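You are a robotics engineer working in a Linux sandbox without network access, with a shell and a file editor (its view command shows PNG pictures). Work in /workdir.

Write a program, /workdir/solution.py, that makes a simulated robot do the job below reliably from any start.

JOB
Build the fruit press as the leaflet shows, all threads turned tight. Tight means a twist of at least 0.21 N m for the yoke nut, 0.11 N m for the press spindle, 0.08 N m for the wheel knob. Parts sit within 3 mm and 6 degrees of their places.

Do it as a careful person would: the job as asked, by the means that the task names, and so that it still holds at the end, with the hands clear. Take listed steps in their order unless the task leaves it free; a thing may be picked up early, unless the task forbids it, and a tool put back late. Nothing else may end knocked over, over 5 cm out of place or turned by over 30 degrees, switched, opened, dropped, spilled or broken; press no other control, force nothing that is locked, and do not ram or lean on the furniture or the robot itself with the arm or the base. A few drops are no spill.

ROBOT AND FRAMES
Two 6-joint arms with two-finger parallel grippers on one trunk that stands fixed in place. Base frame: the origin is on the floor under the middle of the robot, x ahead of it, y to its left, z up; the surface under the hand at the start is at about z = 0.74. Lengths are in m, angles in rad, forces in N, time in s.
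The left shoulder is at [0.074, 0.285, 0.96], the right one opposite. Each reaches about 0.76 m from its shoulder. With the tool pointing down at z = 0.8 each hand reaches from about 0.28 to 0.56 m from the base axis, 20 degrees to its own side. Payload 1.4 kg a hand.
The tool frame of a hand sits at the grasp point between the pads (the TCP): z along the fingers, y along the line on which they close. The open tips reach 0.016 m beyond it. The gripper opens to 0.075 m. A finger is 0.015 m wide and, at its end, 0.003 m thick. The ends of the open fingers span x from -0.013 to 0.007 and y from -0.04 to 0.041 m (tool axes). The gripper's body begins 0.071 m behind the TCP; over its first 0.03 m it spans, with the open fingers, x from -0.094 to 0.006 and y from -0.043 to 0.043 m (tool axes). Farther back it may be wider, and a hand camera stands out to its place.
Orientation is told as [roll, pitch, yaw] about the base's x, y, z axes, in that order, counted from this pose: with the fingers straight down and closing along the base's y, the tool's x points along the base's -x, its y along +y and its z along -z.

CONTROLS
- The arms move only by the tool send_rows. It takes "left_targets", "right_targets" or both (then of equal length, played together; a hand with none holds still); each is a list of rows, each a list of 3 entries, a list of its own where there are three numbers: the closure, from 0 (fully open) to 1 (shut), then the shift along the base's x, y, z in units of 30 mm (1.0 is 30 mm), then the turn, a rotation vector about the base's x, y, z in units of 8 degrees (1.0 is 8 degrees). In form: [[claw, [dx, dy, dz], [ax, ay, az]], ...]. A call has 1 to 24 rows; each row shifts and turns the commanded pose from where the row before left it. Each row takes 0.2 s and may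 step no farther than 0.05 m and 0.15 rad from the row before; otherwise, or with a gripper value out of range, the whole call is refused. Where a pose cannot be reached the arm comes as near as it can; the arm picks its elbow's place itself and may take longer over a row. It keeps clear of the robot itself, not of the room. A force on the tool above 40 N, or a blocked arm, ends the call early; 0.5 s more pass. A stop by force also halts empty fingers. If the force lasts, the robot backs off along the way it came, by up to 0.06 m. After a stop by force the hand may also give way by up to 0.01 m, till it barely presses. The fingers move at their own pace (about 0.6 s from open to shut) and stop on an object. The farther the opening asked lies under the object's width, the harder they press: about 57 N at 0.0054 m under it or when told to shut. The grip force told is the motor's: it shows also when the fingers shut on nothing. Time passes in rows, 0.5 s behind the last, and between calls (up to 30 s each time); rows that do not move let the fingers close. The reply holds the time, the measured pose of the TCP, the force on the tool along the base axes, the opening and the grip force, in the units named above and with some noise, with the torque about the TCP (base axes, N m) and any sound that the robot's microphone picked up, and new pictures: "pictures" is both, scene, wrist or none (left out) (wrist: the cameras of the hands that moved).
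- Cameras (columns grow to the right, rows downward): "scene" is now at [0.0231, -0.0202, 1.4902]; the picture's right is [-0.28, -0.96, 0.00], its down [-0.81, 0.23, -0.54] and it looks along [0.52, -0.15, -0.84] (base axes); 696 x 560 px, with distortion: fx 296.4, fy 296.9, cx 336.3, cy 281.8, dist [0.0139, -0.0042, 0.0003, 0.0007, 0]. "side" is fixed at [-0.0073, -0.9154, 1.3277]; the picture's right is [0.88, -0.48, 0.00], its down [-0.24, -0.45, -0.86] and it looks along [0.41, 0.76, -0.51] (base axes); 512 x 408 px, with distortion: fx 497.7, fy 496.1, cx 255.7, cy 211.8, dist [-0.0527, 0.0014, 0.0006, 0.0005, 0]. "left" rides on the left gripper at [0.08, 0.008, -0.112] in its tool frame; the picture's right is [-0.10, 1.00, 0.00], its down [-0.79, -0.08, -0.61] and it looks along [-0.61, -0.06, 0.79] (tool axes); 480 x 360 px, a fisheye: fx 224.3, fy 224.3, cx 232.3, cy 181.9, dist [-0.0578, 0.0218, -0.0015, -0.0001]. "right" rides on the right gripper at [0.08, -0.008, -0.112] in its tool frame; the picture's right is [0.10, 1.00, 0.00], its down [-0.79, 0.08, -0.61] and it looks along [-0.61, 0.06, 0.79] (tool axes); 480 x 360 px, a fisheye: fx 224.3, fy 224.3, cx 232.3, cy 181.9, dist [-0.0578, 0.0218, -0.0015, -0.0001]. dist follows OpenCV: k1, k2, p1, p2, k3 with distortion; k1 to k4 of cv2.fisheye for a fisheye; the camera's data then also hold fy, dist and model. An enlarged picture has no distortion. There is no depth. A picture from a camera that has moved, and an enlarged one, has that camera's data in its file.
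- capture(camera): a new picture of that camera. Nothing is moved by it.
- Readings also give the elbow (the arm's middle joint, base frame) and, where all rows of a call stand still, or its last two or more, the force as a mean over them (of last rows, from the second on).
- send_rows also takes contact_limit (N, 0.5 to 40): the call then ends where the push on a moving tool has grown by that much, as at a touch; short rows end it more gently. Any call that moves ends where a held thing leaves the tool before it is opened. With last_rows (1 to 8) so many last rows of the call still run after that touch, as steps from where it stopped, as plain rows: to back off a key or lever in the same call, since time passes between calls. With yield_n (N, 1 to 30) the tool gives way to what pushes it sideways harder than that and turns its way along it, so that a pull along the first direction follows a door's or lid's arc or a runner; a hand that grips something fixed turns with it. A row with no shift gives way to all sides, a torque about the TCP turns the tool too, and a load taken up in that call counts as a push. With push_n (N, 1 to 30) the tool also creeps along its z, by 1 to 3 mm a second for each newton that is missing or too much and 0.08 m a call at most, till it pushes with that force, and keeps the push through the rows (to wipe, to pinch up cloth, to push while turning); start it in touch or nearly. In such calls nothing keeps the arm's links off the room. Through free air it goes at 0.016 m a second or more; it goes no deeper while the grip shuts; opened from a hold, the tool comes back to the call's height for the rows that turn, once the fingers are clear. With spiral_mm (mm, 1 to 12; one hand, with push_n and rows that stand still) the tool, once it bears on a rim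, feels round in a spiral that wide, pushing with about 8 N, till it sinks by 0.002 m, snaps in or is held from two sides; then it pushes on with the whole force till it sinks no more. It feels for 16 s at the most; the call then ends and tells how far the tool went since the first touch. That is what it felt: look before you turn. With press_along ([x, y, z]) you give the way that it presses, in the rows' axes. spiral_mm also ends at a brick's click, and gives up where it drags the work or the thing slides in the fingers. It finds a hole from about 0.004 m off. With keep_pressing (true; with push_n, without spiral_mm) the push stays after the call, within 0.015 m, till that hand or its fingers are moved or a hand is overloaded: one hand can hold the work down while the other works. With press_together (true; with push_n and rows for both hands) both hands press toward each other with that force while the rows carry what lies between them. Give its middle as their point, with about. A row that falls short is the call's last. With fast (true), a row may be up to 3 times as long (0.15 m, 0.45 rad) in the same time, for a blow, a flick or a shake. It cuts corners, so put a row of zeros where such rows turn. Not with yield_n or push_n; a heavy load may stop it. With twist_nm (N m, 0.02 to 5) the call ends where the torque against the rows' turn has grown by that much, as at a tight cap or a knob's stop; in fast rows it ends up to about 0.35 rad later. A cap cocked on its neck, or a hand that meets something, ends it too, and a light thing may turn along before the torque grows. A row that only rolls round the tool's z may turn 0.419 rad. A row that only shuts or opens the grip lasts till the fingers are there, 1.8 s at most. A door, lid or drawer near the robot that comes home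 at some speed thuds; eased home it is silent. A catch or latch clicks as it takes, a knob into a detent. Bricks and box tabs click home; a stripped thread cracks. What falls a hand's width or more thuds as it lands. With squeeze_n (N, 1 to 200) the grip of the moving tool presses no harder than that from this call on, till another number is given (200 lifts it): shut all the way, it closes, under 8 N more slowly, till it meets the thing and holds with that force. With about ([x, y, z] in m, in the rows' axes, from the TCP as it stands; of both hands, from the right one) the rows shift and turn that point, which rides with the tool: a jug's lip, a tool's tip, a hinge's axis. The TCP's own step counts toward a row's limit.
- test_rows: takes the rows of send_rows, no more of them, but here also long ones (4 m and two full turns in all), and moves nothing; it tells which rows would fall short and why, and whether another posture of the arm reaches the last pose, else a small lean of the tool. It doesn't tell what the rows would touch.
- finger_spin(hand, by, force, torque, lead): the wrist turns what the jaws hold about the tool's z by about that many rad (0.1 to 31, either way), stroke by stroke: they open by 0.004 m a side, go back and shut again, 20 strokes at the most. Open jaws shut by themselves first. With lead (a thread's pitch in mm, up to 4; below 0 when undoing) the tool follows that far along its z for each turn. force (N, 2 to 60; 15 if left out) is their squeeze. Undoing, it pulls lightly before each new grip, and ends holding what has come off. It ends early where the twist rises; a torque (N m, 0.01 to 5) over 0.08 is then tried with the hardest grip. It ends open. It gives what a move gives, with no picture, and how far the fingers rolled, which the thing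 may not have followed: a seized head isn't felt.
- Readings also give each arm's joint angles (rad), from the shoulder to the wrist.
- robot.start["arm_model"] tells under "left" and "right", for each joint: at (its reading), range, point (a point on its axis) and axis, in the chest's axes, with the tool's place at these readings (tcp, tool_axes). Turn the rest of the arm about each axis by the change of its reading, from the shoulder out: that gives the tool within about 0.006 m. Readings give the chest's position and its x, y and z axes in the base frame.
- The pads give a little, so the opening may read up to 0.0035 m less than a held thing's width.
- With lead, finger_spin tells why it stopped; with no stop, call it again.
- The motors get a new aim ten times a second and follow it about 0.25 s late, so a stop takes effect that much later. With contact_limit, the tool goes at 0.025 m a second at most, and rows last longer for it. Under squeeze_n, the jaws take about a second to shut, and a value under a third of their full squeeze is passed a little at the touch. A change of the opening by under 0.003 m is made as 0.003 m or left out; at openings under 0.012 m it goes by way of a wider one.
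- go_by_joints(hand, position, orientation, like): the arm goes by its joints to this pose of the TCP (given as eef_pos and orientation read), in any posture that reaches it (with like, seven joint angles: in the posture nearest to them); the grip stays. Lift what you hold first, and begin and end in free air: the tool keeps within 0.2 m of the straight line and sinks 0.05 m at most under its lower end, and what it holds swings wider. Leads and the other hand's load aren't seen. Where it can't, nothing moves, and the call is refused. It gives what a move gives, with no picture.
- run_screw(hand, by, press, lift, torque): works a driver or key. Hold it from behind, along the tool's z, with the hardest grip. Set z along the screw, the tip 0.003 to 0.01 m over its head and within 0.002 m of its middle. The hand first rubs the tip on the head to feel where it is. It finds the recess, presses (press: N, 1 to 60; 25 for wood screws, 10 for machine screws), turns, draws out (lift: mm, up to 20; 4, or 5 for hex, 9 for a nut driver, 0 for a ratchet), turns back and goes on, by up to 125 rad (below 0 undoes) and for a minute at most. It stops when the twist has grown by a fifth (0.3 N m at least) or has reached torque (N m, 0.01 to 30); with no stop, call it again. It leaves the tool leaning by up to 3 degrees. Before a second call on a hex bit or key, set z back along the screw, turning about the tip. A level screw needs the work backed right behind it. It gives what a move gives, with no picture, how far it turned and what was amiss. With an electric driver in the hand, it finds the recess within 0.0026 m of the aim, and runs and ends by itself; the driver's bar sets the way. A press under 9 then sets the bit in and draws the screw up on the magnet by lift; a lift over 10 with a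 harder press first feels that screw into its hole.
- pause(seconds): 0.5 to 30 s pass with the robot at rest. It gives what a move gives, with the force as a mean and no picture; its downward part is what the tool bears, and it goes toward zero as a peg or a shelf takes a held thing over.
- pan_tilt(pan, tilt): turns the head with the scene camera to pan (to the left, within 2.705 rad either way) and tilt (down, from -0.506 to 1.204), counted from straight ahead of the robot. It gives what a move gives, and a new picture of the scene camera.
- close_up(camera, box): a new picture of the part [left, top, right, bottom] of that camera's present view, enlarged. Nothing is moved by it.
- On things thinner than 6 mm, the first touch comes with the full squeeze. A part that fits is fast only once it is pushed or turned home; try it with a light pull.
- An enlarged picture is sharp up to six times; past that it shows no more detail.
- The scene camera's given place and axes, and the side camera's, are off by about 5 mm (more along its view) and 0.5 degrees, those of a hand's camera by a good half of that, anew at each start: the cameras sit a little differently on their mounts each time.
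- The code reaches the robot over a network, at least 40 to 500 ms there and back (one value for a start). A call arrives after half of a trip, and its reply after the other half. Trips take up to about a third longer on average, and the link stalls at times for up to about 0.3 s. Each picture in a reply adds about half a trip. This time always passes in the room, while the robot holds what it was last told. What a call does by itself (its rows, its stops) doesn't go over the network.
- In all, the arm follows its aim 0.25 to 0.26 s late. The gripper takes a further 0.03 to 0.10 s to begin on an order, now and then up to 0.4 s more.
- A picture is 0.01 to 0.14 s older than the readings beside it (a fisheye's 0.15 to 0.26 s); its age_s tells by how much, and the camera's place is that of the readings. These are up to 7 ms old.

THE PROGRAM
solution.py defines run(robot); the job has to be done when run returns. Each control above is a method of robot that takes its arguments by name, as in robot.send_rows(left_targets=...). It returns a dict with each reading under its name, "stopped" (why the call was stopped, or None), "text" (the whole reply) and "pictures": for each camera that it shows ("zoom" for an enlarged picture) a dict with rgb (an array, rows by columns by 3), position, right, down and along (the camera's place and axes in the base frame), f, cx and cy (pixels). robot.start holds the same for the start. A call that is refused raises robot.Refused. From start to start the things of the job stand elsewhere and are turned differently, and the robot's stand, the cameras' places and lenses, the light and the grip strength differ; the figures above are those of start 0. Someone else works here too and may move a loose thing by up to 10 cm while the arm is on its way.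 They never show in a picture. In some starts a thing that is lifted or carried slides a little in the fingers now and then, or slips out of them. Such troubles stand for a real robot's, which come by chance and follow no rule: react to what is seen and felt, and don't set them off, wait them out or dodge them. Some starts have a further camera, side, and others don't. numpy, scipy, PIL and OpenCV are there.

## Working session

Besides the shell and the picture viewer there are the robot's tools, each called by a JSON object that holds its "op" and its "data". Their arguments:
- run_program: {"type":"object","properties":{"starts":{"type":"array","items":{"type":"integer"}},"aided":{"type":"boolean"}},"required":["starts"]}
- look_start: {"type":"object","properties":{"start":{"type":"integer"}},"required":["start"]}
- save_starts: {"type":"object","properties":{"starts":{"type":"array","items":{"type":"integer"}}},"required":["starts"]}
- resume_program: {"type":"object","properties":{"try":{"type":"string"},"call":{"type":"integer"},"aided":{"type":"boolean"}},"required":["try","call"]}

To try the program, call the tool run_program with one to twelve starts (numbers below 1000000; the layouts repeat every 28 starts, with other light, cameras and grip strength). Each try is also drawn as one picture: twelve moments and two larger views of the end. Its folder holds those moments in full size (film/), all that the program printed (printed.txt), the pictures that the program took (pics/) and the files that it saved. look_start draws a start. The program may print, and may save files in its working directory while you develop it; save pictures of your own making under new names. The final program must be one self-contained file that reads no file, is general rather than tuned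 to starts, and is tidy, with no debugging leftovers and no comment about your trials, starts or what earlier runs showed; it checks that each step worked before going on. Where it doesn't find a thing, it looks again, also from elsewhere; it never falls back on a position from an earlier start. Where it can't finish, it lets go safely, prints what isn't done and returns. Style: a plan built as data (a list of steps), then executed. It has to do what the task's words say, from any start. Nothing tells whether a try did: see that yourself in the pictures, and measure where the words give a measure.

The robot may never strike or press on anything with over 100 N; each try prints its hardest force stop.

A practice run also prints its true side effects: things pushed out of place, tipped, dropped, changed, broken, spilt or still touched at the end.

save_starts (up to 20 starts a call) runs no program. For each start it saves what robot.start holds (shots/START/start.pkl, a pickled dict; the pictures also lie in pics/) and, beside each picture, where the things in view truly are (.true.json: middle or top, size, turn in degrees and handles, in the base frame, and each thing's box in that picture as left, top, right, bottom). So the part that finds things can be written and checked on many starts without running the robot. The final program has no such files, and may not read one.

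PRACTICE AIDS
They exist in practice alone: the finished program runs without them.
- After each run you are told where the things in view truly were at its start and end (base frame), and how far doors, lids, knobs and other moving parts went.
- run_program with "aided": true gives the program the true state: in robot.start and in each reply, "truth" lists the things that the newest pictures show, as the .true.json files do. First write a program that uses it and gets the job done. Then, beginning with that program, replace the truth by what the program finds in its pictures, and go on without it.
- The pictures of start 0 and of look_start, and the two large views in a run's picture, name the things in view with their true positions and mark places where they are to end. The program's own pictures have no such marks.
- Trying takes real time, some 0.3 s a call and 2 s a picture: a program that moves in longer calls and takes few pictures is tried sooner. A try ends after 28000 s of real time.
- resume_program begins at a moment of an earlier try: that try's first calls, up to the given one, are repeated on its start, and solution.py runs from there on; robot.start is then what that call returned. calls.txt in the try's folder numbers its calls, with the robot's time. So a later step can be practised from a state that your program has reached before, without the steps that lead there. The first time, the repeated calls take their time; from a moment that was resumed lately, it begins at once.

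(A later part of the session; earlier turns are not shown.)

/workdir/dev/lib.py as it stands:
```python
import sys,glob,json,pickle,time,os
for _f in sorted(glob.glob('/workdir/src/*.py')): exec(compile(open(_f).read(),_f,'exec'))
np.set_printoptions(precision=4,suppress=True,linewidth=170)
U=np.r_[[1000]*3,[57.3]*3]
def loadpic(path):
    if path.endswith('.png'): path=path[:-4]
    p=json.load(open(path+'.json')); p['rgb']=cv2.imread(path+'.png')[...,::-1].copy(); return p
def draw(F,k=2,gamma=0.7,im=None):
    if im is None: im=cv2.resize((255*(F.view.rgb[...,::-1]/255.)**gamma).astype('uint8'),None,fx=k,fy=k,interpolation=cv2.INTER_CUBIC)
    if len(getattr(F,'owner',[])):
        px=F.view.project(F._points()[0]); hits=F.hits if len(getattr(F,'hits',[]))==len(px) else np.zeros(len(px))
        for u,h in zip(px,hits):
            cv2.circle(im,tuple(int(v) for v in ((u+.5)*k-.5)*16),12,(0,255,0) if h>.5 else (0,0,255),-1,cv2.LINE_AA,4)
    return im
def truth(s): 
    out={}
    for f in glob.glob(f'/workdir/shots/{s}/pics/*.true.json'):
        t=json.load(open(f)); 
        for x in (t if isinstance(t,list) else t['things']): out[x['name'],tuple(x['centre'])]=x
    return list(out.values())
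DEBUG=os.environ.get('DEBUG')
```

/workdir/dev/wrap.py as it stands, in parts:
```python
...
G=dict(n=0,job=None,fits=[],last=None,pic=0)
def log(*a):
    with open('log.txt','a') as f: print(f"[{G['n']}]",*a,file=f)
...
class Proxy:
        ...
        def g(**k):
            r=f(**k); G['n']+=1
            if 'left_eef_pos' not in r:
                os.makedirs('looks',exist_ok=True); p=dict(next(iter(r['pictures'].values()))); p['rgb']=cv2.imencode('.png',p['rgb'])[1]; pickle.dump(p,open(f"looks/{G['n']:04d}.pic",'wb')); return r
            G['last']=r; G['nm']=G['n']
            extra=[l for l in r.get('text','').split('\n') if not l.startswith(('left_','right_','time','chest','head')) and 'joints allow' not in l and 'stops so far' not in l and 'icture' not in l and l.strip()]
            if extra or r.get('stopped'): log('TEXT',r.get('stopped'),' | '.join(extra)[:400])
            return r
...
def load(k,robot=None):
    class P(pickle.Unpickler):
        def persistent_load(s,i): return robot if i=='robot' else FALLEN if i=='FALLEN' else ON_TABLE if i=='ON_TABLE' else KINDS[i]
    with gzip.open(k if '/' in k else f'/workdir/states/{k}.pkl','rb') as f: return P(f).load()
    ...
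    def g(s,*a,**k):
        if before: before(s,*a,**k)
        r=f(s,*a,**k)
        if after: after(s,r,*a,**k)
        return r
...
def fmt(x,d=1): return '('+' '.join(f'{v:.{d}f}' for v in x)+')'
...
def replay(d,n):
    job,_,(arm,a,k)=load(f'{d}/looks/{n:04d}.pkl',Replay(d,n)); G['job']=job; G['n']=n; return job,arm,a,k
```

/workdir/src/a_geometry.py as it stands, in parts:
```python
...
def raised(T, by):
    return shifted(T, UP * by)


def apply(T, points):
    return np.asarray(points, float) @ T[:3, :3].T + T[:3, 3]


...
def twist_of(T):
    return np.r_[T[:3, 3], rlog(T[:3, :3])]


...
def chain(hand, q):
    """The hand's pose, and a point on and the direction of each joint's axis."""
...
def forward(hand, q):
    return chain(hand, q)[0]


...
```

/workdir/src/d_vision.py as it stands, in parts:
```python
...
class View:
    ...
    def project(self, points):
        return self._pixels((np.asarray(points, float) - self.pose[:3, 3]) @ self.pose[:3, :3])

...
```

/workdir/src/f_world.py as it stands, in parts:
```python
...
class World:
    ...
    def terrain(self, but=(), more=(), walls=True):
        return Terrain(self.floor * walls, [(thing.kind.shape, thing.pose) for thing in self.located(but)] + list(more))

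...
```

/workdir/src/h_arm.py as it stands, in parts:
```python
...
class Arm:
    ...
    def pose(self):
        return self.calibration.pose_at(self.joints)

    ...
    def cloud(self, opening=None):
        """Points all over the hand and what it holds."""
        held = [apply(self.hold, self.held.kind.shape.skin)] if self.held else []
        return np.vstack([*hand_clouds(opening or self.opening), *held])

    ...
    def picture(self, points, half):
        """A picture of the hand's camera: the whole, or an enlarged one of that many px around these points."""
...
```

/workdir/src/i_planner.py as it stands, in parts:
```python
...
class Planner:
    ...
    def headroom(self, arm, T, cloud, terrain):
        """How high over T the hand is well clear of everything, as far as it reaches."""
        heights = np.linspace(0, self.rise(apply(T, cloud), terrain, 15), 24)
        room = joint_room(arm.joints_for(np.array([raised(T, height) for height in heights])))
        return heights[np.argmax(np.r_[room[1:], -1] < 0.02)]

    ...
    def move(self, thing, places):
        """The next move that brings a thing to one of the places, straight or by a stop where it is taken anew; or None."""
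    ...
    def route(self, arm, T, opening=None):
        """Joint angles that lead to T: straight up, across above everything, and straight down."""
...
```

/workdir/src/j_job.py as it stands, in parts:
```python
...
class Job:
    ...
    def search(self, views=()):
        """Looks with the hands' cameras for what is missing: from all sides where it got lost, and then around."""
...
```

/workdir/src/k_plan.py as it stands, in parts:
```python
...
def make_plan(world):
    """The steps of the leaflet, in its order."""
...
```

```bash
cd /workdir; python3 dev/sm.py runs/030_start12 runs/030_start7 | cut -c1-150
```

```text
== runs/030_start12
  38 FOUND hand wheel (166 492 746) tilt 0 None
38 thrust cap left 0/0 10/10 1.4 >table @36 put@44 calls 6+9 looks 4 (0.9 0.7 0.0 0.0 0.0 0.0)
53 second nut left 0/0 10/10 1.1 >table @52 put@61 calls 8+8 looks 4 (-5.3 2.3 0.0 0.0 0.0 0.0)
  69 PULL (-131.2 -108.1 0.0)
  91 TEXT stopped in row 2 (left hand): the held thing left the tool; the commanded pose is now the measured one stopped in row 2 (left
  98 NOTE mishap the press base is not where it was
  98 MISSING press base []
  107 FOUND press base (415 111 826) tilt 0 None
  107 NOTE still missing []
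  107 PULL (-67.6 -59.4 0.0)
  127 TEXT stopped in row 2 (left hand): the held thing left the tool; the commanded pose is now the measured one stopped in row 2 (left
  134 NOTE mishap the press base is not where it was
  134 MISSING press base []
  143 FOUND press base (359 60 826) tilt 0 None
  143 NOTE still missing []
143 sieve left 0/0 10/10 1.2 @136 put@150
  151 TEXT stopped in row 5 (left hand): the held thing left the tool; the commanded pose is now the measured one stopped in row 5 (left
  152 NOTE mishap the left arm stopped in row 5 (left hand): the held thing left the tool; the commanded pose is now the measured one
  154 MISSING None ['sieve']
  162 FOUND sieve (266 314 749) tilt 0 None
  162 NOTE still missing []
162 sieve left 0/0 10/10 1.3 @155 put@168 calls 6+12 looks 5 (-0.1 0.6 -0.7 0.3 -0.3 -0.0)
180 stave 10 right 10/10 10/10 1.9 @179 put@188 calls 8+11 looks 5 (0.2 -0.2 -0.0 -0.3 -0.2 -0.3)
199 stave 5 right 10/10 10/10 1.9 @198 put@206 calls 7+17 looks 6 (0.0 0.2 0.1 -0.2 -0.2 -0.7)
223 stave 9 right 10/10 10/10 2.1 @222 put@231 calls 8+11 looks 5 (-0.8 0.1 0.1 -0.5 0.6 -0.6)
242 stave 4 right 1/0 10/10 2.1 @241 put@248 calls 6+18 looks 6 (0.1 -0.7 -0.2 -0.4 -0.4 -0.4)
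266 stave 8 right 20/20 10/10 3.1 @265 put@272 calls 6+13 looks 5 (1.1 0.4 0.1 -0.5 -0.9 -1.7)
285 stave 3 right 21/20 10/10 2.6 @284 put@292 calls 7+22 looks 7 (-2.4 -0.0 0.1 -0.7 2.0 1.0)
314 stave 7 right 30/30 10/10 5.2 @313 put@321 calls 7+18 looks 6 (-0.5 0.2 -0.1 -0.3 0.3 -0.6)
339 stave 2 right 21/20 10/10 3.0 @338 put@346 calls 7+14 looks 5 (-0.9 0.3 0.1 -0.3 0.7 1.7)
360 stave 6 right 30/30 10/10 13.6 >home @359 put@368 calls 8+10 looks 5 (-1.1 1.4 1.2 -0.2 0.8 -0.2)
378 stave 6 right 20/20 10/10 4.2 @377 put@385 calls 7+12 looks 5 (-0.5 -0.1 -0.0 -0.7 0.2 -1.1)
397 stave 1 right 20/20 10/10 10.8 >home @396 put@403 calls 6+11 looks 5 (-0.1 1.3 0.0 -0.7 0.1 0.0)
414 stave 1 left 31/30 10/10 4.6 @413
  421 NOTE mishap the fingers do not get around the stave 1
421 stave 1 left 31/30 10/10 4.7 @421 put@429 calls 8+12 looks 5 (-0.1 0.1 -0.0 -0.4 0.0 0.0)
441 hoop left 0/0 10/10 1.2 @440 put@447 calls 6+10 looks 5 (-0.2 -0.0 0.4 0.2 0.1 0.1)
457 press block left 50/50 10/10 9.4 @456 put@463 calls 6+12 looks 5 (0.6 -0.9 -0.6 0.9 0.9 0.0)
475 thrust cap left 10/9 10/10 1.4 @474 put@481 calls 6+11 looks 5 (0.3 -0.2 0.4 -0.6 -1.0 -0.0)
  492 NOTE slide yoke right 20 (573 -142 752) (-3.7 29.8 0.0)
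  499 NOTE mishap the fingers do not get around the yoke
  499 NOTE slide yoke right 25 (573 -142 752) (-3.8 29.8 0.0)
  506 NOTE mishap the fingers do not get around the yoke
  506 NOTE slide yoke right 20 (573 -142 752) (-3.8 29.8 0.0)
  515 NOTE mishap the fingers do not get around the yoke
  515 NOTE slide yoke right 20 (573 -143 752) (-3.8 29.8 0.0)
  521 NOTE mishap the fingers do not get around the yoke
  521 NOTE slide yoke right 25 (573 -142 752) (-3.8 29.8 0.0)
  528 NOTE mishap the fingers do not get around the yoke
  528 NOTE slide yoke right 25 (573 -142 752) (-3.8 29.8 0.0)
  534 NOTE mishap the fingers do not get around the yoke
  534 NOTE slide yoke right 20 (573 -142 752) (-3.8 29.8 0.0)
  !lib.Blocked: the fingers do not get around the yoke
== runs/030_start7
13 first nut right 0/0 10/10 1.1 >table @6 put@25 calls 12+8 looks 7 (-2.3 0.9 0.0 0.0 0.0 -0.0)
33 second nut right 0/0 10/10 1.1 >table @32 put@40 calls 7+8 looks 4 (-1.7 1.4 0.0 0.0 0.0 -0.0)
48 knob right 0/0 10/10 1.1 >table @47 put@55 calls 7+8 looks 4 (0.9 -0.8 0.0 0.0 0.0 -0.0)
  63 PULL (-160.0 -3.9 0.0)
96 sieve left 0/0 10/10 1.8 @95 put@110 calls 14+12 looks 8 (-0.5 0.9 -0.7 -0.4 -0.1 -0.1)
122 stave 5 right 20/20 10/10 2.5 @121 put@130 calls 8+10 looks 5 (0.6 -0.1 -0.1 0.4 0.1 -0.1)
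140 stave 10 right 10/10 10/10 2.4 @139 put@147 calls 7+11 looks 5 (-0.2 0.0 -0.2 0.0 0.1 0.5)
158 stave 4 right 0/0 10/10 1.6 @157 put@164 calls 6+11 looks 5 (-2.2 -0.8 0.2 -0.6 1.8 0.8)
175 stave 9 right 10/10 10/10 1.6 @174 put@180 calls 5+12 looks 5 (-1.4 -0.5 0.0 0.1 1.2 -0.7)
192 stave 3 right 10/10 10/10 1.7 @191 put@199 calls 7+17 looks 6 (0.3 -0.4 0.2 0.4 -0.1 -1.3)
216 stave 8 right 0/0 10/10 1.7 @215 put@222 calls 6+12 looks 5 (-2.8 -0.4 -0.0 0.2 2.5 3.0)
234 stave 8 right 2/0 10/10 2.2 @233 put@240 calls 6+18 looks 6 (-2.9 -0.3 0.0 0.3 2.4 2.9)
258 stave 8 right 2/0 10/10 2.2 @257 put@265 calls 7+11 looks 5 (-0.2 -0.1 -0.1 0.3 0.1 -1.0)
276 stave 2 right 10/10 10/10 1.9 @275 put@283 calls 7+14 looks 5 (-0.3 0.1 0.2 -0.2 -0.2 -0.0)
297 stave 7 right 10/10 10/10 2.3 @296 put@304 calls 7+23 looks 7 (-0.0 0.1 -0.0 -0.0 -0.9 0.3)
327 stave 1 right 10/10 10/6 2.4 @326 put@333 calls 6+11 looks 5 (0.2 -0.2 0.1 -0.7 -0.6 -0.2)
344 stave 6 right 20/20 10/10 2.6 @343 put@351 calls 7+13 looks 5 (1.7 0.5 0.1 -0.3 -1.2 -1.1)
364 hoop left 40/40 10/10 8.2 @363
  366 TEXT None left hand out of reach, approached as far as the arm can: row 9 (row 9: the arm can't take that pose from this posture; 
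  370 NOTE mishap the hoop is not where it was
  370 MISSING hoop []
  371 TEXT None left hand out of reach, approached as far as the arm can: row 1 (row 1: the arm can't take that pose from this posture; 
  378 NOTE still missing []
378 hoop left 40/40 10/10 8.7 @371
  379 TEXT None left hand out of reach, approached as far as the arm can: row 1 (row 1: the arm can't take that pose from this posture; 
  383 NOTE mishap the hoop is not where it was
  383 MISSING hoop []
  384 TEXT None left hand out of reach, approached as far as the arm can: row 1 (row 1: the arm can't take that pose from this posture; 
  391 NOTE still missing []
391 hoop left 40/40 10/10 8.6 @384
  392 TEXT None left hand out of reach, approached as far as the arm can: row 1 (row 1: the arm can't take that pose from this posture; 
  396 NOTE mishap the hoop is not where it was
  396 MISSING hoop []
  397 TEXT None left hand out of reach, approached as far as the arm can: row 1 (row 1: the arm can't take that pose from this posture; 
  404 NOTE still missing []
404 hoop left 40/40 10/10 8.7 @397
  405 TEXT None left hand out of reach, approached as far as the arm can: row 1 (row 1: the arm can't take that pose from this posture; 
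  409 NOTE mishap the hoop is not where it was
  409 MISSING hoop []
  410 TEXT None left hand out of reach, approached as far as the arm can: row 1 (row 1: the arm can't take that pose from this posture; 
  417 NOTE still missing []
417 hoop left 50/50 10/10 10.1 @410
  418 TEXT None left hand out of reach, approached as far as the arm can: row 1 (row 1: the arm can't take that pose from this posture; 
  422 NOTE mishap the hoop is not where it was
  422 MISSING hoop []
  423 TEXT None left hand out of reach, approached as far as the arm can: row 1 (row 1: the arm can't take that pose from this posture; 
  430 NOTE still missing []
430 hoop left 40/40 10/10 9.0 @423
  431 TEXT None left hand out of reach, approached as far as the arm can: row 1 (row 1: the arm can't take that pose from this posture; 
  435 NOTE mishap the hoop is not where it was
  435 MISSING hoop []
  436 TEXT None left hand out of reach, approached as far as the arm can: row 1 (row 1: the arm can't take that pose from this posture; 
  443 NOTE still missing []
443 hoop left 40/40 10/10 10.1 @436
  444 TEXT None left hand out of reach, approached as far as the arm can: row 1 (row 1: the arm can't take that pose from this posture; 
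  !lib.Missing: the hoop is not where it was
  449 TEXT None left hand out of reach, approached as far as the arm can: row 1 (row 1: the arm can't take that pose from this posture; 
```

```bash
cd /workdir; grep -E "^\[(36[4-9]|37[0-2])\]" runs/030_start7/log.txt | cut -c1-420; echo; grep -E "^\[(49[2-9])\]" runs/030_start12/log.txt | cut -c1-220
```

```text
[364]  LOOK r corr (0.2 -0.0 -0.0) (-0.1 0.0 0.1) sieve:1241/80/76(-0.1 -0.2 0.1) base:599/70/49(-0.2 -0.2 0.0) 6:143/78/75(-1.2 0.2 0.2) 7:215/83/80 0.6s
[364] PLACED stave 6 (1.7 0.5 0.1 -0.3 -1.2 -1.1)
[364] STEP set the hoop over the staves
[364] CARRY hoop left tilt 40/40 gaps 10/10 cost 8.2 to sieve (0 0 67)
[364] STATE carry 1d4cb23e2329 call 363 t 671.4
[365]  r rows13 z561 lag (-5.0 1.0 5.7) (0.3 -1.5 -0.0) F (-0 1 -2) M (0.01 -0.08 0.00) w28.1
[366] TEXT None left hand out of reach, approached as far as the arm can: row 9 (row 9: the arm can't take that pose from this posture; short by 0.021 m and 0.035 rad)
[366]  l rows23 z426 lag (-141.6 -47.7 380.6) (2.4 -10.2 -18.0) F (1 -1 1) M (0.02 0.07 -0.04) w34.4
[367]  LOOK l corr (-0.8 -0.1 2.4) (-0.2 -0.3 0.0)  0.0s
[368]  LOOK l corr (-0.0 -0.0 0.0) (-0.0 -0.0 0.0)  0.0s
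[369]  LOOK l corr (-0.0 -0.0 0.0) (-0.0 -0.0 0.0)  0.0s
[370]  LOOK l corr (-0.0 -0.0 0.0) (-0.0 -0.0 0.0)  0.0s
[370] NOTE mishap the hoop is not where it was
[370] STATE recover 03831d9211c4 call 366 t 678.5
[370] MISSING hoop []
[371] TEXT None left hand out of reach, approached as far as the arm can: row 1 (row 1: the arm can't take that pose from this posture; short by 0.033 m and 0.035 rad)
[371]  l rows10 z427 lag (264.6 -32.3 -130.2) (0.4 13.6 20.3) F (-0 1 -1) M (0.00 0.01 0.04) w34.4

[492]  LOOK l corr (-0.1 -0.0 0.0) (-0.1 0.1 0.0) sieve:951/74/68(-0.1 0.1 0.1) base:803/72/62(-0.1 -0.0 0.0) block:188/51/31(-0.3 0.4 0.2) cap:162/81/73(-0.3 0.6 0.6) 0.6s
[492] PLACED thrust cap (0.3 -0.2 0.4 -0.6 -1.0 -0.0)
[492] STEP lay the yoke on the posts
[492] NOTE slide yoke right 20 (573 -142 752) (-3.7 29.8 0.0)
[492] STATE slide 46106aeecef7 call 491 t 931.5
[493]  l rows12 z566 lag (-4.6 0.9 4.3) (-0.4 -1.8 -0.3) F (1 1 -0) M (-0.05 -0.04 -0.04) w54.0
[494]  r rows22 z56 lag (-0.1 1.4 -0.4) (0.0 0.1 -0.1) F (2 1 1) M (0.01 0.05 -0.02) w11.9
[495]  LOOK r corr (0.0 0.6 1.3) (-0.0 -0.1 -0.1) rack:496/73/70 yoke:299/82/67 holder:45/73/65 spindle:35/28/15 0.1s
[496]  LOOK r corr (0.3 0.0 -1.8) (-0.1 -0.0 -0.1) yoke:464/84/63(-0.3 -0.1 0.0) rack:347/89/88 holder:72/72/66 0.1s
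[497]  r rows12 z47 lag (-1.5 -0.1 -4.1) (0.0 0.4 0.0) F (0 0 1) M (-0.01 0.07 -0.02) w11.9
[498]  r rows13 z53 lag (0.7 -0.5 1.1) (-0.1 0.1 -0.2) F (0 -1 1) M (0.05 0.00 -0.02) w11.9
[499]  r rows5 z39 lag (0.0 -1.4 5.7) (-0.3 -0.0 0.0) F (1 0 5) M (-0.11 0.03 -0.06) w12.2
[499] NOTE mishap the fingers do not get around the yoke
[499] STATE recover 1aa769280960 call 499 t 950.9
[499] NOTE slide yoke right 25 (573 -142 752) (-3.8 29.8 0.0)
[499] STATE slide 1aa769280960 call 499 t 950.9
```

```bash
cd /workdir; grep -E "^\[(12[89]|13[0-9]|14[0-9]|18[5-9]|19[0-3]|32[0-9]|33[0-9])\]" runs/030_start5/log.txt | cut -c1-200
```

```text
[128]  LOOK r corr (0.1 -0.3 0.1) (-0.1 -0.0 -0.0) sieve:1728/83/80(0.0 0.1 -0.0) base:1166/76/73(0.0 0.0 0.0) 3:164/75/73(-0.1 0.1 -0.1) hoop:257/83/81 0.4s
[128] PLACED stave 3 (-0.1 0.1 0.0 0.2 0.1 0.1)
[128] CARRY stave 8 right tilt 10/10 gaps 10/10 cost 1.7 to sieve (-15 -48 3)
[128] STATE carry 8ca7f2cb051c call 127 t 239.4
[130]  r rows35 z114 lag (0.7 1.6 -1.4) (0.2 0.6 0.1) F (-2 1 0) M (-0.01 -0.05 0.03) w27.8
[131]  LOOK r corr (1.6 -0.4 -0.5) (-0.1 -0.4 0.1) rack:316/89/89 yoke:220/94/87 8:133/54/52 holder:110/83/80 0.2s
[132]  LOOK r corr (-0.3 1.5 -1.7) (0.2 0.2 0.2) rack:838/86/83(-0.1 0.4 0.0) 8:266/80/75(-0.3 0.5 -0.0) 9:226/74/73 10:108/74/73 0.2s
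[133]  r rows12 z111 lag (0.5 2.0 -0.1) (0.3 0.3 0.1) F (-0 -0 1) M (0.05 0.00 -0.03) w27.8
[134]  r rows6 z90 lag (0.3 0.3 2.1) (0.3 0.1 0.1) F (2 -0 1) M (0.03 0.06 -0.04) w27.8
[135]  r rows1 z89 lag (-0.4 0.8 -1.0) (0.1 0.0 -0.0) F (0 -0 2) M (0.01 0.01 -0.03) w7.0
[135] STATE put 22beb9456610 call 135 t 255.2
[136]  r rows4 z135 lag (0.8 -1.9 3.3) (-0.5 -0.5 -0.1) F (-0 0 -2) M (-0.04 0.01 -0.01) w7.0
[138]  r rows28 z194 lag (-1.1 -0.8 -3.5) (0.7 0.3 -0.0) F (-0 -0 -0) M (0.03 -0.01 -0.04) w7.0
[139]  LOOK r corr (-1.5 -0.9 2.4) (-0.3 0.1 -0.2) base:678/78/74(-0.1 -0.2 0.0) sieve:898/86/85 hoop:167/76/70 2:104/75/70 held 202/92/88 d(0.2 0.5 0.4 0.5 -1.1 3.9) 0.4s
[140]  r rows11 z178 lag (-0.1 -0.8 2.5) (-0.2 0.1 -0.3) F (0 -0 1) M (0.03 0.03 -0.02) w7.0
[141]  r rows10 z127 lag (-0.6 -0.6 1.2) (-0.2 0.0 -0.1) F (0 -0 0) M (-0.02 0.02 0.02) w7.0
[142]  LOOK r corr (0.3 0.0 0.2) (-0.0 0.0 -0.1) base:1083/76/74(0.1 0.1 0.0) sieve:1509/80/78 7:221/79/74 1:214/70/65 held 203/71/66 d(0.1 -0.1 -0.0 0.3 0.3 -0.5) 0.5s
[143]  r rows11 z120 lag (-0.2 -0.8 5.6) (-0.0 0.3 -0.3) F (-0 -0 3) M (0.02 0.03 -0.02) w7.0
[144]  r rows15 z119 lag (-1.4 -0.5 4.4) (0.1 0.2 -0.3) F (1 0 4) M (0.04 0.06 0.03) w7.0
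[145]  r rows15 z119 lag (-1.9 -0.3 4.6) (-0.1 0.3 -0.2) F (-1 0 1) M (0.02 0.06 -0.02) w7.0
[146]  r rows14 z128 lag (-1.0 -0.9 1.9) (-0.1 -0.0 -0.3) F (-0 -1 -0) M (0.00 0.04 -0.02) w7.0
[147]  r rows12 z128 lag (-1.7 -0.7 1.3) (0.0 0.1 -0.3) F (-0 0 0) M (0.02 0.08 -0.04) w7.0
[148]  LOOK r corr (-0.0 0.1 -0.1) (0.0 0.0 0.0) base:1095/75/73(-0.2 0.1 0.0) sieve:1445/81/78 7:215/73/69 1:214/69/63 held 202/70/59 d(0.0 -0.0 -0.0 0.1 -0.1 -0.1) 0.5s
[149]  r rows11 z119 lag (0.1 0.6 4.3) (-0.0 -0.2 0.1) F (2 -1 4) M (0.04 0.05 0.00) w7.0
[185]  r rows15 z121 lag (-1.7 0.8 6.7) (-0.1 -0.1 0.1) F (2 0 7) M (-0.03 0.08 0.01) w7.0
[186]  r rows15 z119 lag (-2.8 0.7 4.5) (-0.2 0.0 0.1) F (2 0 5) M (-0.01 0.04 0.01) w7.0
[186] STATE put 98a0890e6ad9 call 186 t 397.1
[187]  r rows6 z198 lag (-2.4 1.5 2.4) (-0.2 -0.2 0.2) F (0 -0 -0) M (0.04 -0.10 0.01) w7.0
[189]  r rows31 z121 lag (-2.3 3.1 1.1) (0.2 0.4 -0.1) F (0 -0 1) M (0.03 0.02 0.00) w7.0
[190]  LOOK r corr (0.3 0.2 -0.8) (0.1 -0.1 0.2) rack:412/85/66(-0.1 -0.5 0.0) 4:111/87/86 yoke:109/99/99 5:78/67/45 held 200/92/79 d(0.9 0.1 0.1 -0.3 0.6 0.1) 0.1s
[191]  r rows9 z110 lag (0.1 1.4 -0.4) (0.1 0.5 0.0) F (-0 -0 0) M (0.02 0.01 -0.02) w7.0
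[192]  LOOK r corr (0.3 -0.1 -0.4) (-0.0 0.0 0.0) rack:805/83/59(-0.1 0.1 0.0) 4:222/85/81 yoke:91/99/99 5:61/66/60 held 203/86/84 d(-1.3 -0.0 -0.0 0.0 -1.1 0.1) 0.2s
[193]  r rows13 z104 lag (0.9 -0.5 5.7) (0.2 0.1 0.2) F (-1 0 8) M (0.03 0.06 0.04) w7.0
[320]  LOOK r corr (-0.3 0.2 -0.0) (-0.1 0.1 0.0) sieve:1533/84/81(-0.0 0.1 -0.0) base:633/75/67(-0.2 0.0 0.0) 10:134/80/78(-0.3 -0.1 0.1) hoop:324/82/74 0.6s
[320] PLACED stave 10 (0.2 0.1 0.1 0.5 -0.3 0.1)
[320] CARRY stave 8 right tilt 20/20 gaps 10/10 cost 2.9 to sieve (-40 29 3)
[320] STATE carry ea71d8ab93b5 call 319 t 687.7
[321]  r rows1 z135 lag (3.8 1.1 2.2) (0.1 -0.5 0.1) F (0 -0 -2) M (0.01 -0.03 -0.02) w27.8
[323]  r rows30 z114 lag (-0.3 2.3 -2.5) (0.0 0.4 -0.1) F (-1 0 0) M (-0.02 -0.04 -0.01) w27.8
[324]  LOOK r corr (1.3 -0.7 -0.7) (-0.2 -0.2 0.2) rack:547/86/86 yoke:192/93/90 holder:147/86/84 8:122/68/28 0.2s
[325]  LOOK r corr (-0.4 0.3 -0.3) (0.1 -0.0 -0.0) 8:248/74/18(0.3 0.9 0.0) rack:1013/86/84 yoke:164/98/98 0.2s
[326]  r rows7 z88 lag (1.7 1.6 1.1) (0.0 -0.5 -0.1) F (1 0 1) M (0.03 0.02 -0.02) w27.8
[327]  r rows1 z88 lag (-0.3 0.2 -0.8) (0.1 0.1 -0.0) F (-0 1 0) M (-0.03 -0.02 -0.05) w7.0
[327] STATE put 026d84ef34f3 call 327 t 701.1
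[328]  r rows4 z134 lag (1.3 -2.2 3.3) (-0.5 -0.5 -0.2) F (0 0 -1) M (-0.02 0.00 -0.04) w7.0
[329]  r rows19 z194 lag (2.8 -2.5 -1.3) (-0.4 -0.1 0.1) F (0 -0 1) M (0.03 0.02 0.00) w7.0
[330]  LOOK r corr (-0.8 -0.4 1.0) (-0.2 0.0 0.1) base:972/79/68(0.2 -0.0 0.0) sieve:736/79/76 3:220/74/70 6:213/81/79 held 195/66/32 d(1.6 0.1 0.1 0.4 -2.7 0.3) 0.6s
[331]  r rows11 z176 lag (-1.4 -1.0 2.5) (-0.2 0.2 0.2) F (0 0 1) M (0.00 0.03 -0.02) w7.0
[332]  r rows10 z126 lag (-3.1 -0.6 1.8) (-0.2 0.3 -0.1) F (0 -0 1) M (0.00 0.05 -0.05) w7.0
[333]  r rows12 z125 lag (-0.1 0.5 0.1) (0.0 -0.1 0.4) F (1 -0 0) M (0.01 0.01 -0.02) w7.0
[334]  LOOK r corr (0.4 -0.0 -0.2) (-0.1 -0.1 -0.0) base:812/76/70(0.0 -0.3 0.0) sieve:1339/78/75 3:220/74/68 block:213/86/84 held 197/55/31 d(0.0 0.0 0.0 0.9 1.4 1.2) 0.7s
[335]  r rows11 z111 lag (-2.3 0.3 -1.0) (0.0 0.4 0.2) F (-1 -1 1) M (0.04 0.03 -0.04) w7.0
[336]  r rows4 z103 lag (-2.2 0.7 1.6) (0.0 0.3 0.2) F (0 0 4) M (0.07 0.07 0.00) w7.0
[337]  r rows1 z103 lag (1.8 0.3 -0.3) (0.1 -0.4 0.0) F (1 -0 1) M (0.03 0.02 -0.01) w28.1
[338]  r rows6 z135 lag (1.0 0.0 1.8) (0.2 -0.8 0.1) F (-0 -1 -1) M (0.05 -0.05 0.00) w28.1
[339]  LOOK r corr (0.0 0.1 0.2) (0.0 -0.0 0.1) sieve:1346/74/71(0.1 -0.1 -0.3) base:760/74/64(0.1 -0.0 0.0) 8:179/80/20(-3.3 -1.2 -0.3) 3:220/80/76 0.6s
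[339] PLACED stave 8 (1.1 -0.3 0.0 0.9 3.6 -4.1)
[339] STEP set the hoop over the staves
[339] CARRY hoop right tilt 0/0 gaps 10/10 cost 1.4 to sieve (0 0 67)
[339] STATE carry 6627b084d764 call 338 t 724.4
```

```bash
cd /workdir/runs/030_start5; ls; ls ov | tr '\n' ' ' | cut -c1-900; python3 - <<'E'
import cv2,numpy as np
ims=[cv2.resize(cv2.imread(f'ov/{n:04d}.jpg'),(600,600)) for n in (139,142,192,325,334,339)]
cv2.imwrite('/workdir/v/tmp.jpg',np.vstack([np.hstack(ims[:3]),np.hstack(ims[3:])]))
E
```

```text
calls.txt
film
film.png
log.txt
looks
ov
pics
printed.txt
solution.py
0015.jpg 0017.jpg 0019.jpg 0021.jpg 0022.jpg 0028.jpg 0030.jpg 0035.jpg 0039.jpg 0040.jpg 0047.jpg 0050.jpg 0055.jpg 0057.jpg 0058.jpg 0061.jpg 0067.jpg 0069.jpg 0074.jpg 0077.jpg 0078.jpg 0083.jpg 0086.jpg 0091.jpg 0093.jpg 0094.jpg 0096.jpg 0101.jpg 0103.jpg 0108.jpg 0111.jpg 0112.jpg 0119.jpg 0123.jpg 0128.jpg 0131.jpg 0132.jpg 0139.jpg 0142.jpg 0148.jpg 0154.jpg 0160.jpg 0166.jpg 0171.jpg 0177.jpg 0183.jpg 0190.jpg 0192.jpg 0198.jpg 0204.jpg 0209.jpg 0215.jpg 0220.jpg 0226.jpg 0231.jpg 0247.jpg 0248.jpg 0255.jpg 0258.jpg 0263.jpg 0266.jpg 0267.jpg 0272.jpg 0276.jpg 0281.jpg 0283.jpg 0284.jpg 0290.jpg 0294.jpg 0299.jpg 0302.jpg 0303.jpg 0311.jpg 0315.jpg 0320.jpg 0324.jpg 0325.jpg 0330.jpg 0334.jpg 0339.jpg 0341.jpg 0342.jpg 0344.jpg 0349.jpg 0352.jpg 0357.jpg 0360.jpg 0361.jpg 0367.jpg 0370.jpg 0375.jpg 0377.jpg 0378.jpg 0380.jpg 0385.jpg 0388.jpg 0393.jpg 0396.jpg 0397.jpg 0404.jpg 
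```

View /workdir/v/tmp.jpg

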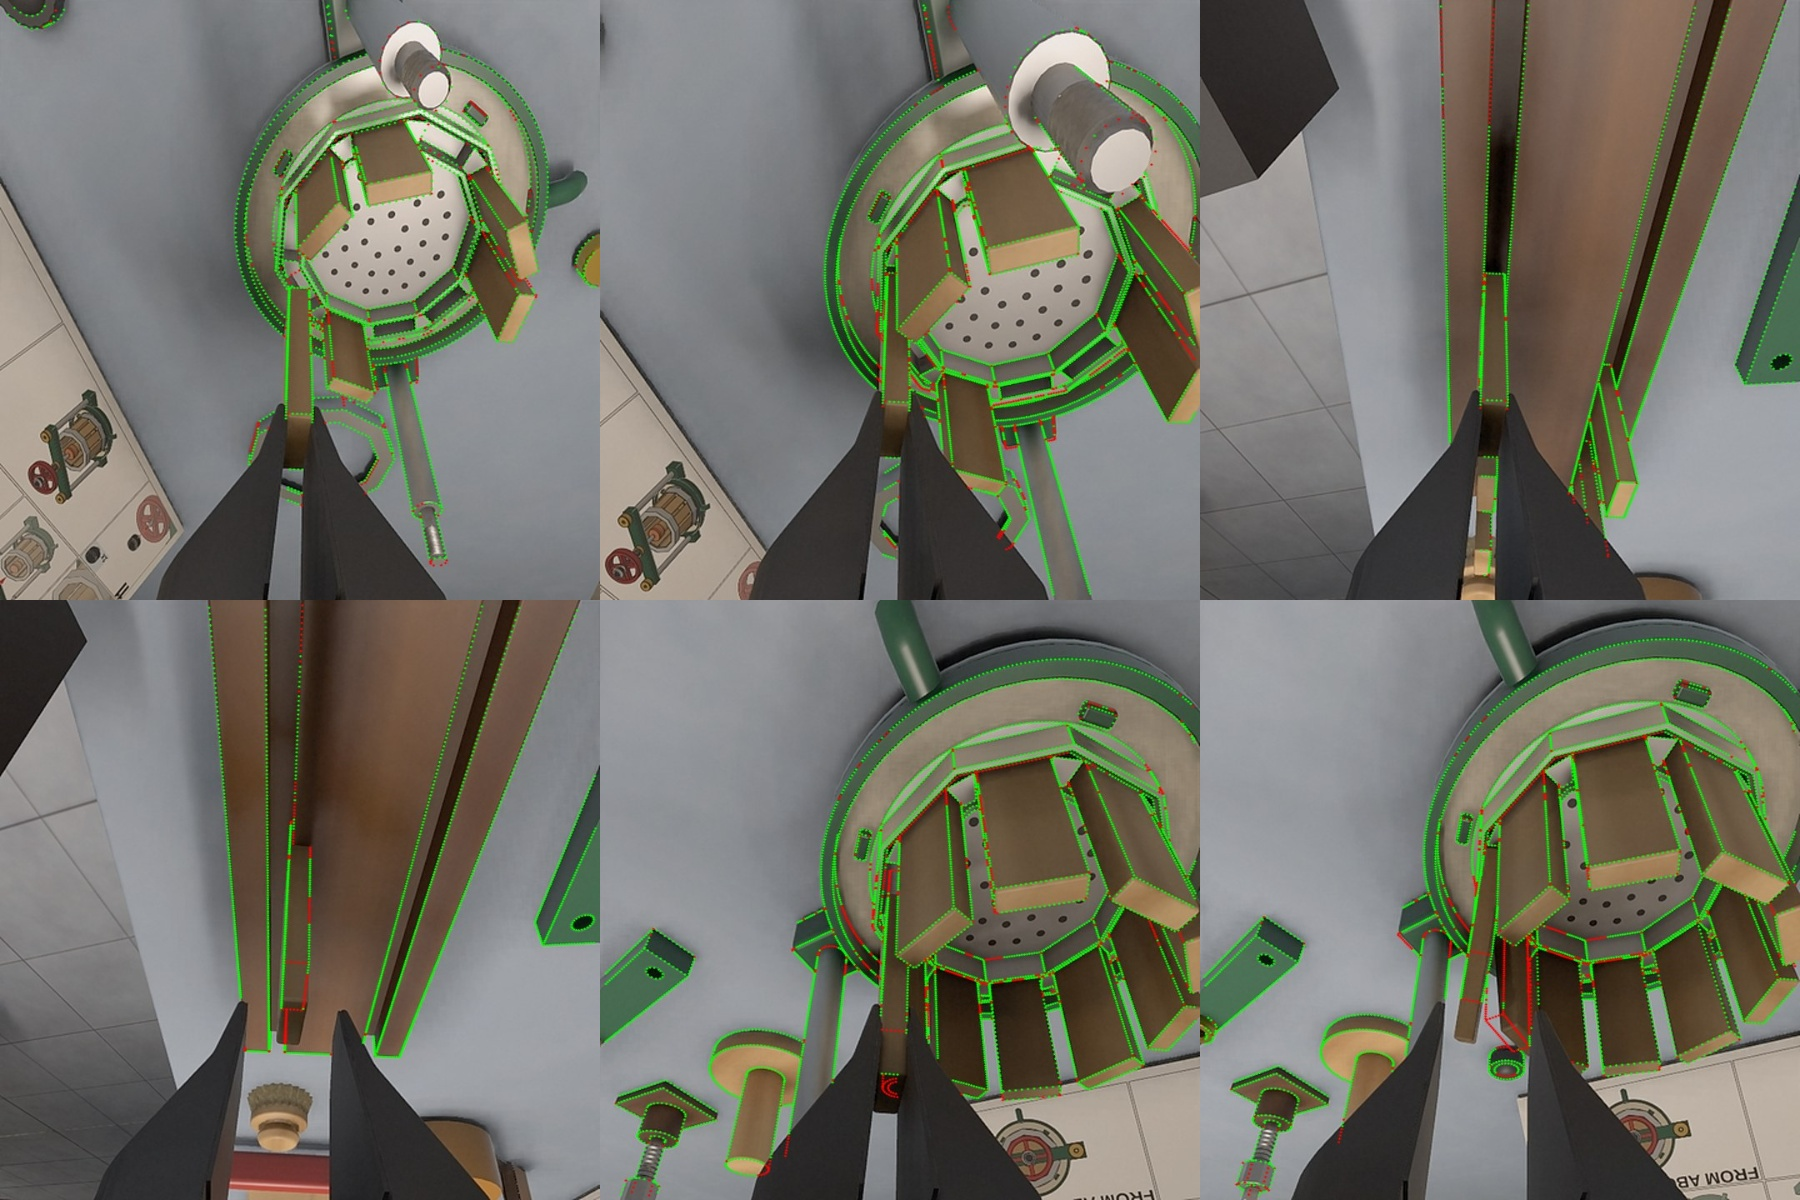

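```bash
cd /workdir/dev; cat > tmpq.py <<'E'
from wrap import *
sys.modules['wrap'].log=lambda *a:None
d='/workdir/runs/030_start5'; row=[]
for n in (119,139,142,183,190,192,330,334):
    job,arm,a,k=replay(d,n); pts=a[1] if len(a)>1 else k.get('points')
    v=arm.picture(pts,100); im=(255*(v.rgb[...,::-1]/255.)**.55).astype('uint8')
    H=arm.first_hold; c=v.project(apply(arm.pose@H,[0,0,.045])).astype(int)
    im=np.pad(im,((300,300),(300,300),(0,0)))[c[1]+300-130:c[1]+300+130,c[0]+300-37:c[0]+300+37]
    im=cv2.resize(im,None,fx=3,fy=3,interpolation=cv2.INTER_CUBIC)
    for p in [(x,y,z) for x in(-3.9,3.9) for y in(-11.8,11.8) for z in (0,76)]:
        u=(v.project(apply(arm.pose@H,np.array(p)*MM))-c+[37,130]+.5)*3-.5; cv2.circle(im,tuple(u.astype(int)),2,(0,0,255),-1)
    cv2.putText(im,str(n),(5,20),0,.7,(0,255,255),2); row.append(im); print(n,v.size,fmt(twist_of(pose(-PAD)@H@at(z=70,R=rz(np.pi/2)))*U))
cv2.imwrite('../v/tmp.jpg',np.hstack(row))
E
python3 tmpq.py
```

```text
119 [480 480] (0.4 -0.0 -0.2 -0.0 10.0 -0.0)
139 [480 480] (0.0 0.0 -2.1 -0.0 10.0 0.0)
142 [480 480] (0.3 0.5 -1.7 0.2 8.9 3.9)
183 [480 480] (0.3 0.5 -1.7 0.2 8.9 3.9)
190 [480 480] (0.3 0.5 -1.7 0.2 8.9 3.9)
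192 [480 480] (0.3 0.5 -1.7 0.2 8.9 3.9)
330 [480 480] (1.6 0.0 -1.7 0.0 20.0 -0.0)
334 [480 480] (1.6 0.0 -1.7 0.0 20.0 -0.0)
```

View /workdir/v/tmp.jpg

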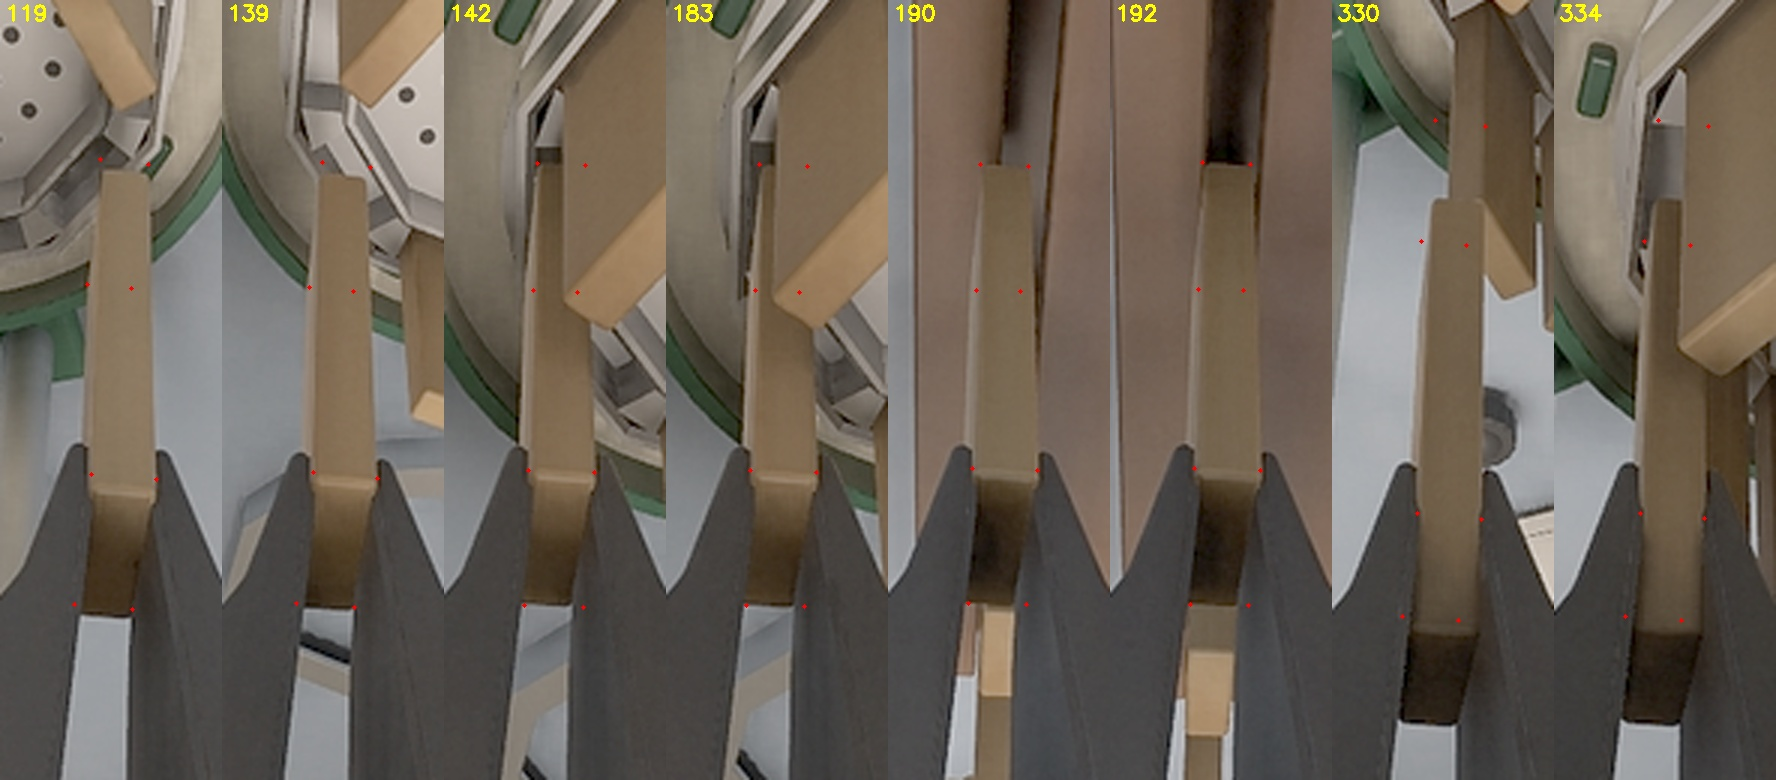

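```bash
cd /workdir; python3 - <<'E'
import re,glob,numpy as np
W=[];H=[];O=[]
for f in glob.glob('runs/030_*/log.txt')+glob.glob('runs/028_*/log.txt')+glob.glob('runs/018_*/log.txt'):
    st=False
    for l in open(f):
        if 'CARRY' in l: st='stave' in l
        if ' LOOK' not in l: continue
        for m in re.finditer(r' (\d+):(\d+)/(\d+)/(\d+)(\(.*?\))?',l):
            (W if m[5] else O).append((int(m[4]),int(m[3]),int(m[2]),f.split('/')[1],l.split()[0],m[5]))
        m=re.search(r'held (\d+)/(\d+)/(\d+) d(\(.*?\))',l)
        if m and st: H.append((int(m[3]),int(m[2]),int(m[1]),f.split('/')[1],l.split()[0],m[4]))
for n,A in (('wanted',W),('held',H),('other',O)):
    A.sort(); print(n,len(A),np.percentile([a[0] for a in A],[1,3,10,25,50]))
    if n!='other': print(*A[:14],sep='\n')
d=np.array([[float(x) for x in h[5][1:-1].split()] for h in H]); print(d.std(0),np.abs(d).max(0))
E
grep -n "^36[3-7]\|^37[01]" runs/030_start7/calls.txt | cut -c1-200; cd dev; cat > tmpq.py <<'E'
from wrap import *
for k in ('1d4cb23e2329','03831d9211c4'):
    job,n,_=load(k); a=job.arms[0]; print(n,np.degrees(a.motors),np.degrees(a.target),forward('left',a.motors)[:3,3])
job,n,_=load('1d4cb23e2329'); G['job']=job; sys.modules['wrap'].log=lambda *a:None
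w=job.world; a=job.arms[0]
m=job.planner.move(w.hoop,make_plan(w)[3].places); g=m.take
high=job.planner.headroom(a,g.pose,a.cloud(g.opening),w.terrain())
up,on=job.planner.route(a,raised(g.pose,high),g.opening)
for q in up+on: print(np.degrees(q).round(),forward('left',q)[:3,3],chain('left',q)[1][4])
E
python3 tmpq.py
```

```text
wanted 119 [18.36 25.4  41.6  57.   66.  ]
(15, 76, 174, '018_start2', '[78]', '(0.0 0.0 0.0)')
(18, 74, 248, '030_start5', '[325]', '(0.3 0.9 0.0)')
(20, 66, 266, '018_start2', '[77]', '(-0.4 -0.3 0.0)')
(20, 80, 179, '030_start5', '[339]', '(-3.3 -1.2 -0.3)')
(30, 63, 266, '018_start0', '[116]', '(-0.0 -0.6 0.0)')
(31, 59, 267, '030_start12', '[318]', '(-1.4 1.1 -0.0)')
(34, 64, 267, '018_start0', '[171]', '(0.0 0.0 0.0)')
(35, 81, 97, '018_start2', '[79]', '(0.0 0.3 0.0)')
(37, 65, 240, '018_start0', '[117]', '(0.3 1.5 -0.0)')
(38, 73, 267, '018_start0', '[266]', '(0.2 0.6 -0.0)')
(40, 64, 266, '030_start13', '[309]', '(0.2 0.8 -0.0)')
(40, 67, 266, '030_start13', '[273]', '(0.0 -0.6 -0.0)')
(42, 66, 268, '030_start12', '[270]', '(-0.4 0.1 -0.0)')
(44, 74, 268, '030_start12', '[382]', '(-1.2 1.0 -0.0)')
held 138 [31.  32.  44.7 57.  66. ]
(14, 41, 49, '030_start13', '[173]', '(0.0 0.0 -0.0 0.0 -0.0 0.0)')
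(31, 44, 205, '030_start13', '[300]', '(-0.0 0.0 -0.0 -0.0 -0.0 -0.0)')
(31, 55, 197, '030_start5', '[334]', '(0.0 0.0 0.0 0.9 1.4 1.2)')
(32, 44, 215, '030_start12', '[392]', '(-0.0 0.0 -0.0 0.0 -0.0 0.0)')
(32, 47, 204, '030_start7', '[359]', '(-0.0 -0.0 0.0 -0.0 -0.0 0.0)')
(32, 66, 195, '030_start5', '[330]', '(1.6 0.1 0.1 0.4 -2.7 0.3)')
(33, 57, 213, '030_start12', '[256]', '(-0.9 -1.1 -0.1 1.2 -1.0 0.4)')
(37, 77, 185, '030_start5', '[67]', '(1.9 0.2 -0.1 0.9 -4.5 -0.2)')
(40, 43, 222, '030_start12', '[280]', '(-0.0 0.0 -0.0 0.0 0.0 0.0)')
(41, 43, 221, '018_start0', '[294]', '(-0.0 -0.0 -0.0 0.0 -0.0 0.0)')
(41, 44, 200, '030_start13', '[322]', '(0.0 0.0 -0.0 -0.0 0.0 -0.0)')
(43, 45, 207, '030_start13', '[208]', '(-0.0 -0.0 0.0 -0.0 0.0 -0.0)')
(44, 46, 211, '030_start13', '[317]', '(0.0 0.0 -0.0 -0.0 0.0 -0.0)')
(44, 46, 226, '030_start7', '[187]', '(0.0 0.0 0.0 -0.0 0.0 -0.0)')
other 383 [18.64 25.46 38.   52.5  65.  ]
[0.69570501 0.23473899 0.27115493 0.4651999  1.61621318 0.84486166] [2.9 1.2 2.8 1.7 7.2 3.9]
363:363 671.4 s send_rows
364:364 671.5 s close_up
365:365 675.9 s send_rows
366:366 678.5 s send_rows
367:367 678.6 s capture
370:370 679.0 s capture
371:371 680.0 s send_rows
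363 [-26.4696 -13.0659  47.6929  81.8223   8.2028   3.1591] [-20.0535 -17.1887  55.5769  78.4952  -0.       0.    ] [0.2884 0.2101 1.3071]
366 [-16.6958  37.9869  17.4401  74.8921  11.5486  12.1345] [-16.9166  37.8544  17.5679  74.7698  11.7712  11.874 ] [0.5501 0.1783 1.1692]
[-19. -11.  54.  76.   1.   1.] [0.3225 0.2094 1.2876] [0.2038 0.2494 1.4055]
[-19.  -6.  52.  74.   2.   3.] [0.3582 0.2025 1.2782] [0.2416 0.2384 1.3994]
[-18.   0.  50.  72.   3.   4.] [0.3937 0.1965 1.2654] [0.2793 0.2283 1.3899]
[-17.   6.  48.  70.   4.   6.] [0.4286 0.1915 1.2493] [0.3166 0.2193 1.3768]
[-17.  12.  45.  68.   5.   7.] [0.4627 0.1876 1.2299] [0.3532 0.2114 1.3604]
[-16.  17.  43.  66.   6.   9.] [0.4956 0.1848 1.2072] [0.3888 0.2048 1.3406]
[-16.  23.  41.  63.   7.  10.] [0.527  0.1833 1.1815] [0.4229 0.1993 1.3175]
[-15.  29.  39.  61.   8.  12.] [0.5566 0.1829 1.1528] [0.4555 0.1951 1.2914]
[-14.  34.  37.  59.   9.  13.] [0.5841 0.1837 1.1214] [0.486  0.1921 1.2624]
[-14.  40.  35.  57.  10.  14.] [0.6092 0.1858 1.0873] [0.5143 0.1904 1.2307]
[-13.  46.  33.  55.  11.  16.] [0.6317 0.189  1.0509] [0.5401 0.19   1.1965]
[-12.  52.  31.  53.  12.  17.] [0.6513 0.1934 1.0124] [0.563  0.1907 1.1601]
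[-12.  57.  29.  50.  13.  19.] [0.6678 0.1988 0.9721] [0.583  0.1925 1.1216]
[-11.  63.  27.  48.  14.  20.] [0.6809 0.2052 0.9301] [0.5998 0.1955 1.0815]
[-10.  69.  25.  46.  15.  22.] [0.6906 0.2126 0.887 ] [0.6132 0.1994 1.04  ]
[-10.  75.  23.  44.  16.  23.] [0.6967 0.2207 0.8428] [0.6231 0.2041 0.9974]
[-10.  75.  23.  44.  16.  23.] [0.6967 0.2207 0.8428] [0.6231 0.2041 0.9974]
[-10.  74.  28.  40.  16.  23.] [0.697  0.2207 0.8271] [0.6234 0.2041 0.9817]
[-10.  74.  31.  36.  16.  23.] [0.6972 0.2206 0.8115] [0.6236 0.204  0.9661]
[-10.  75.  33.  34.  16.  23.] [0.6975 0.2205 0.796 ] [0.6239 0.2039 0.9505]
```

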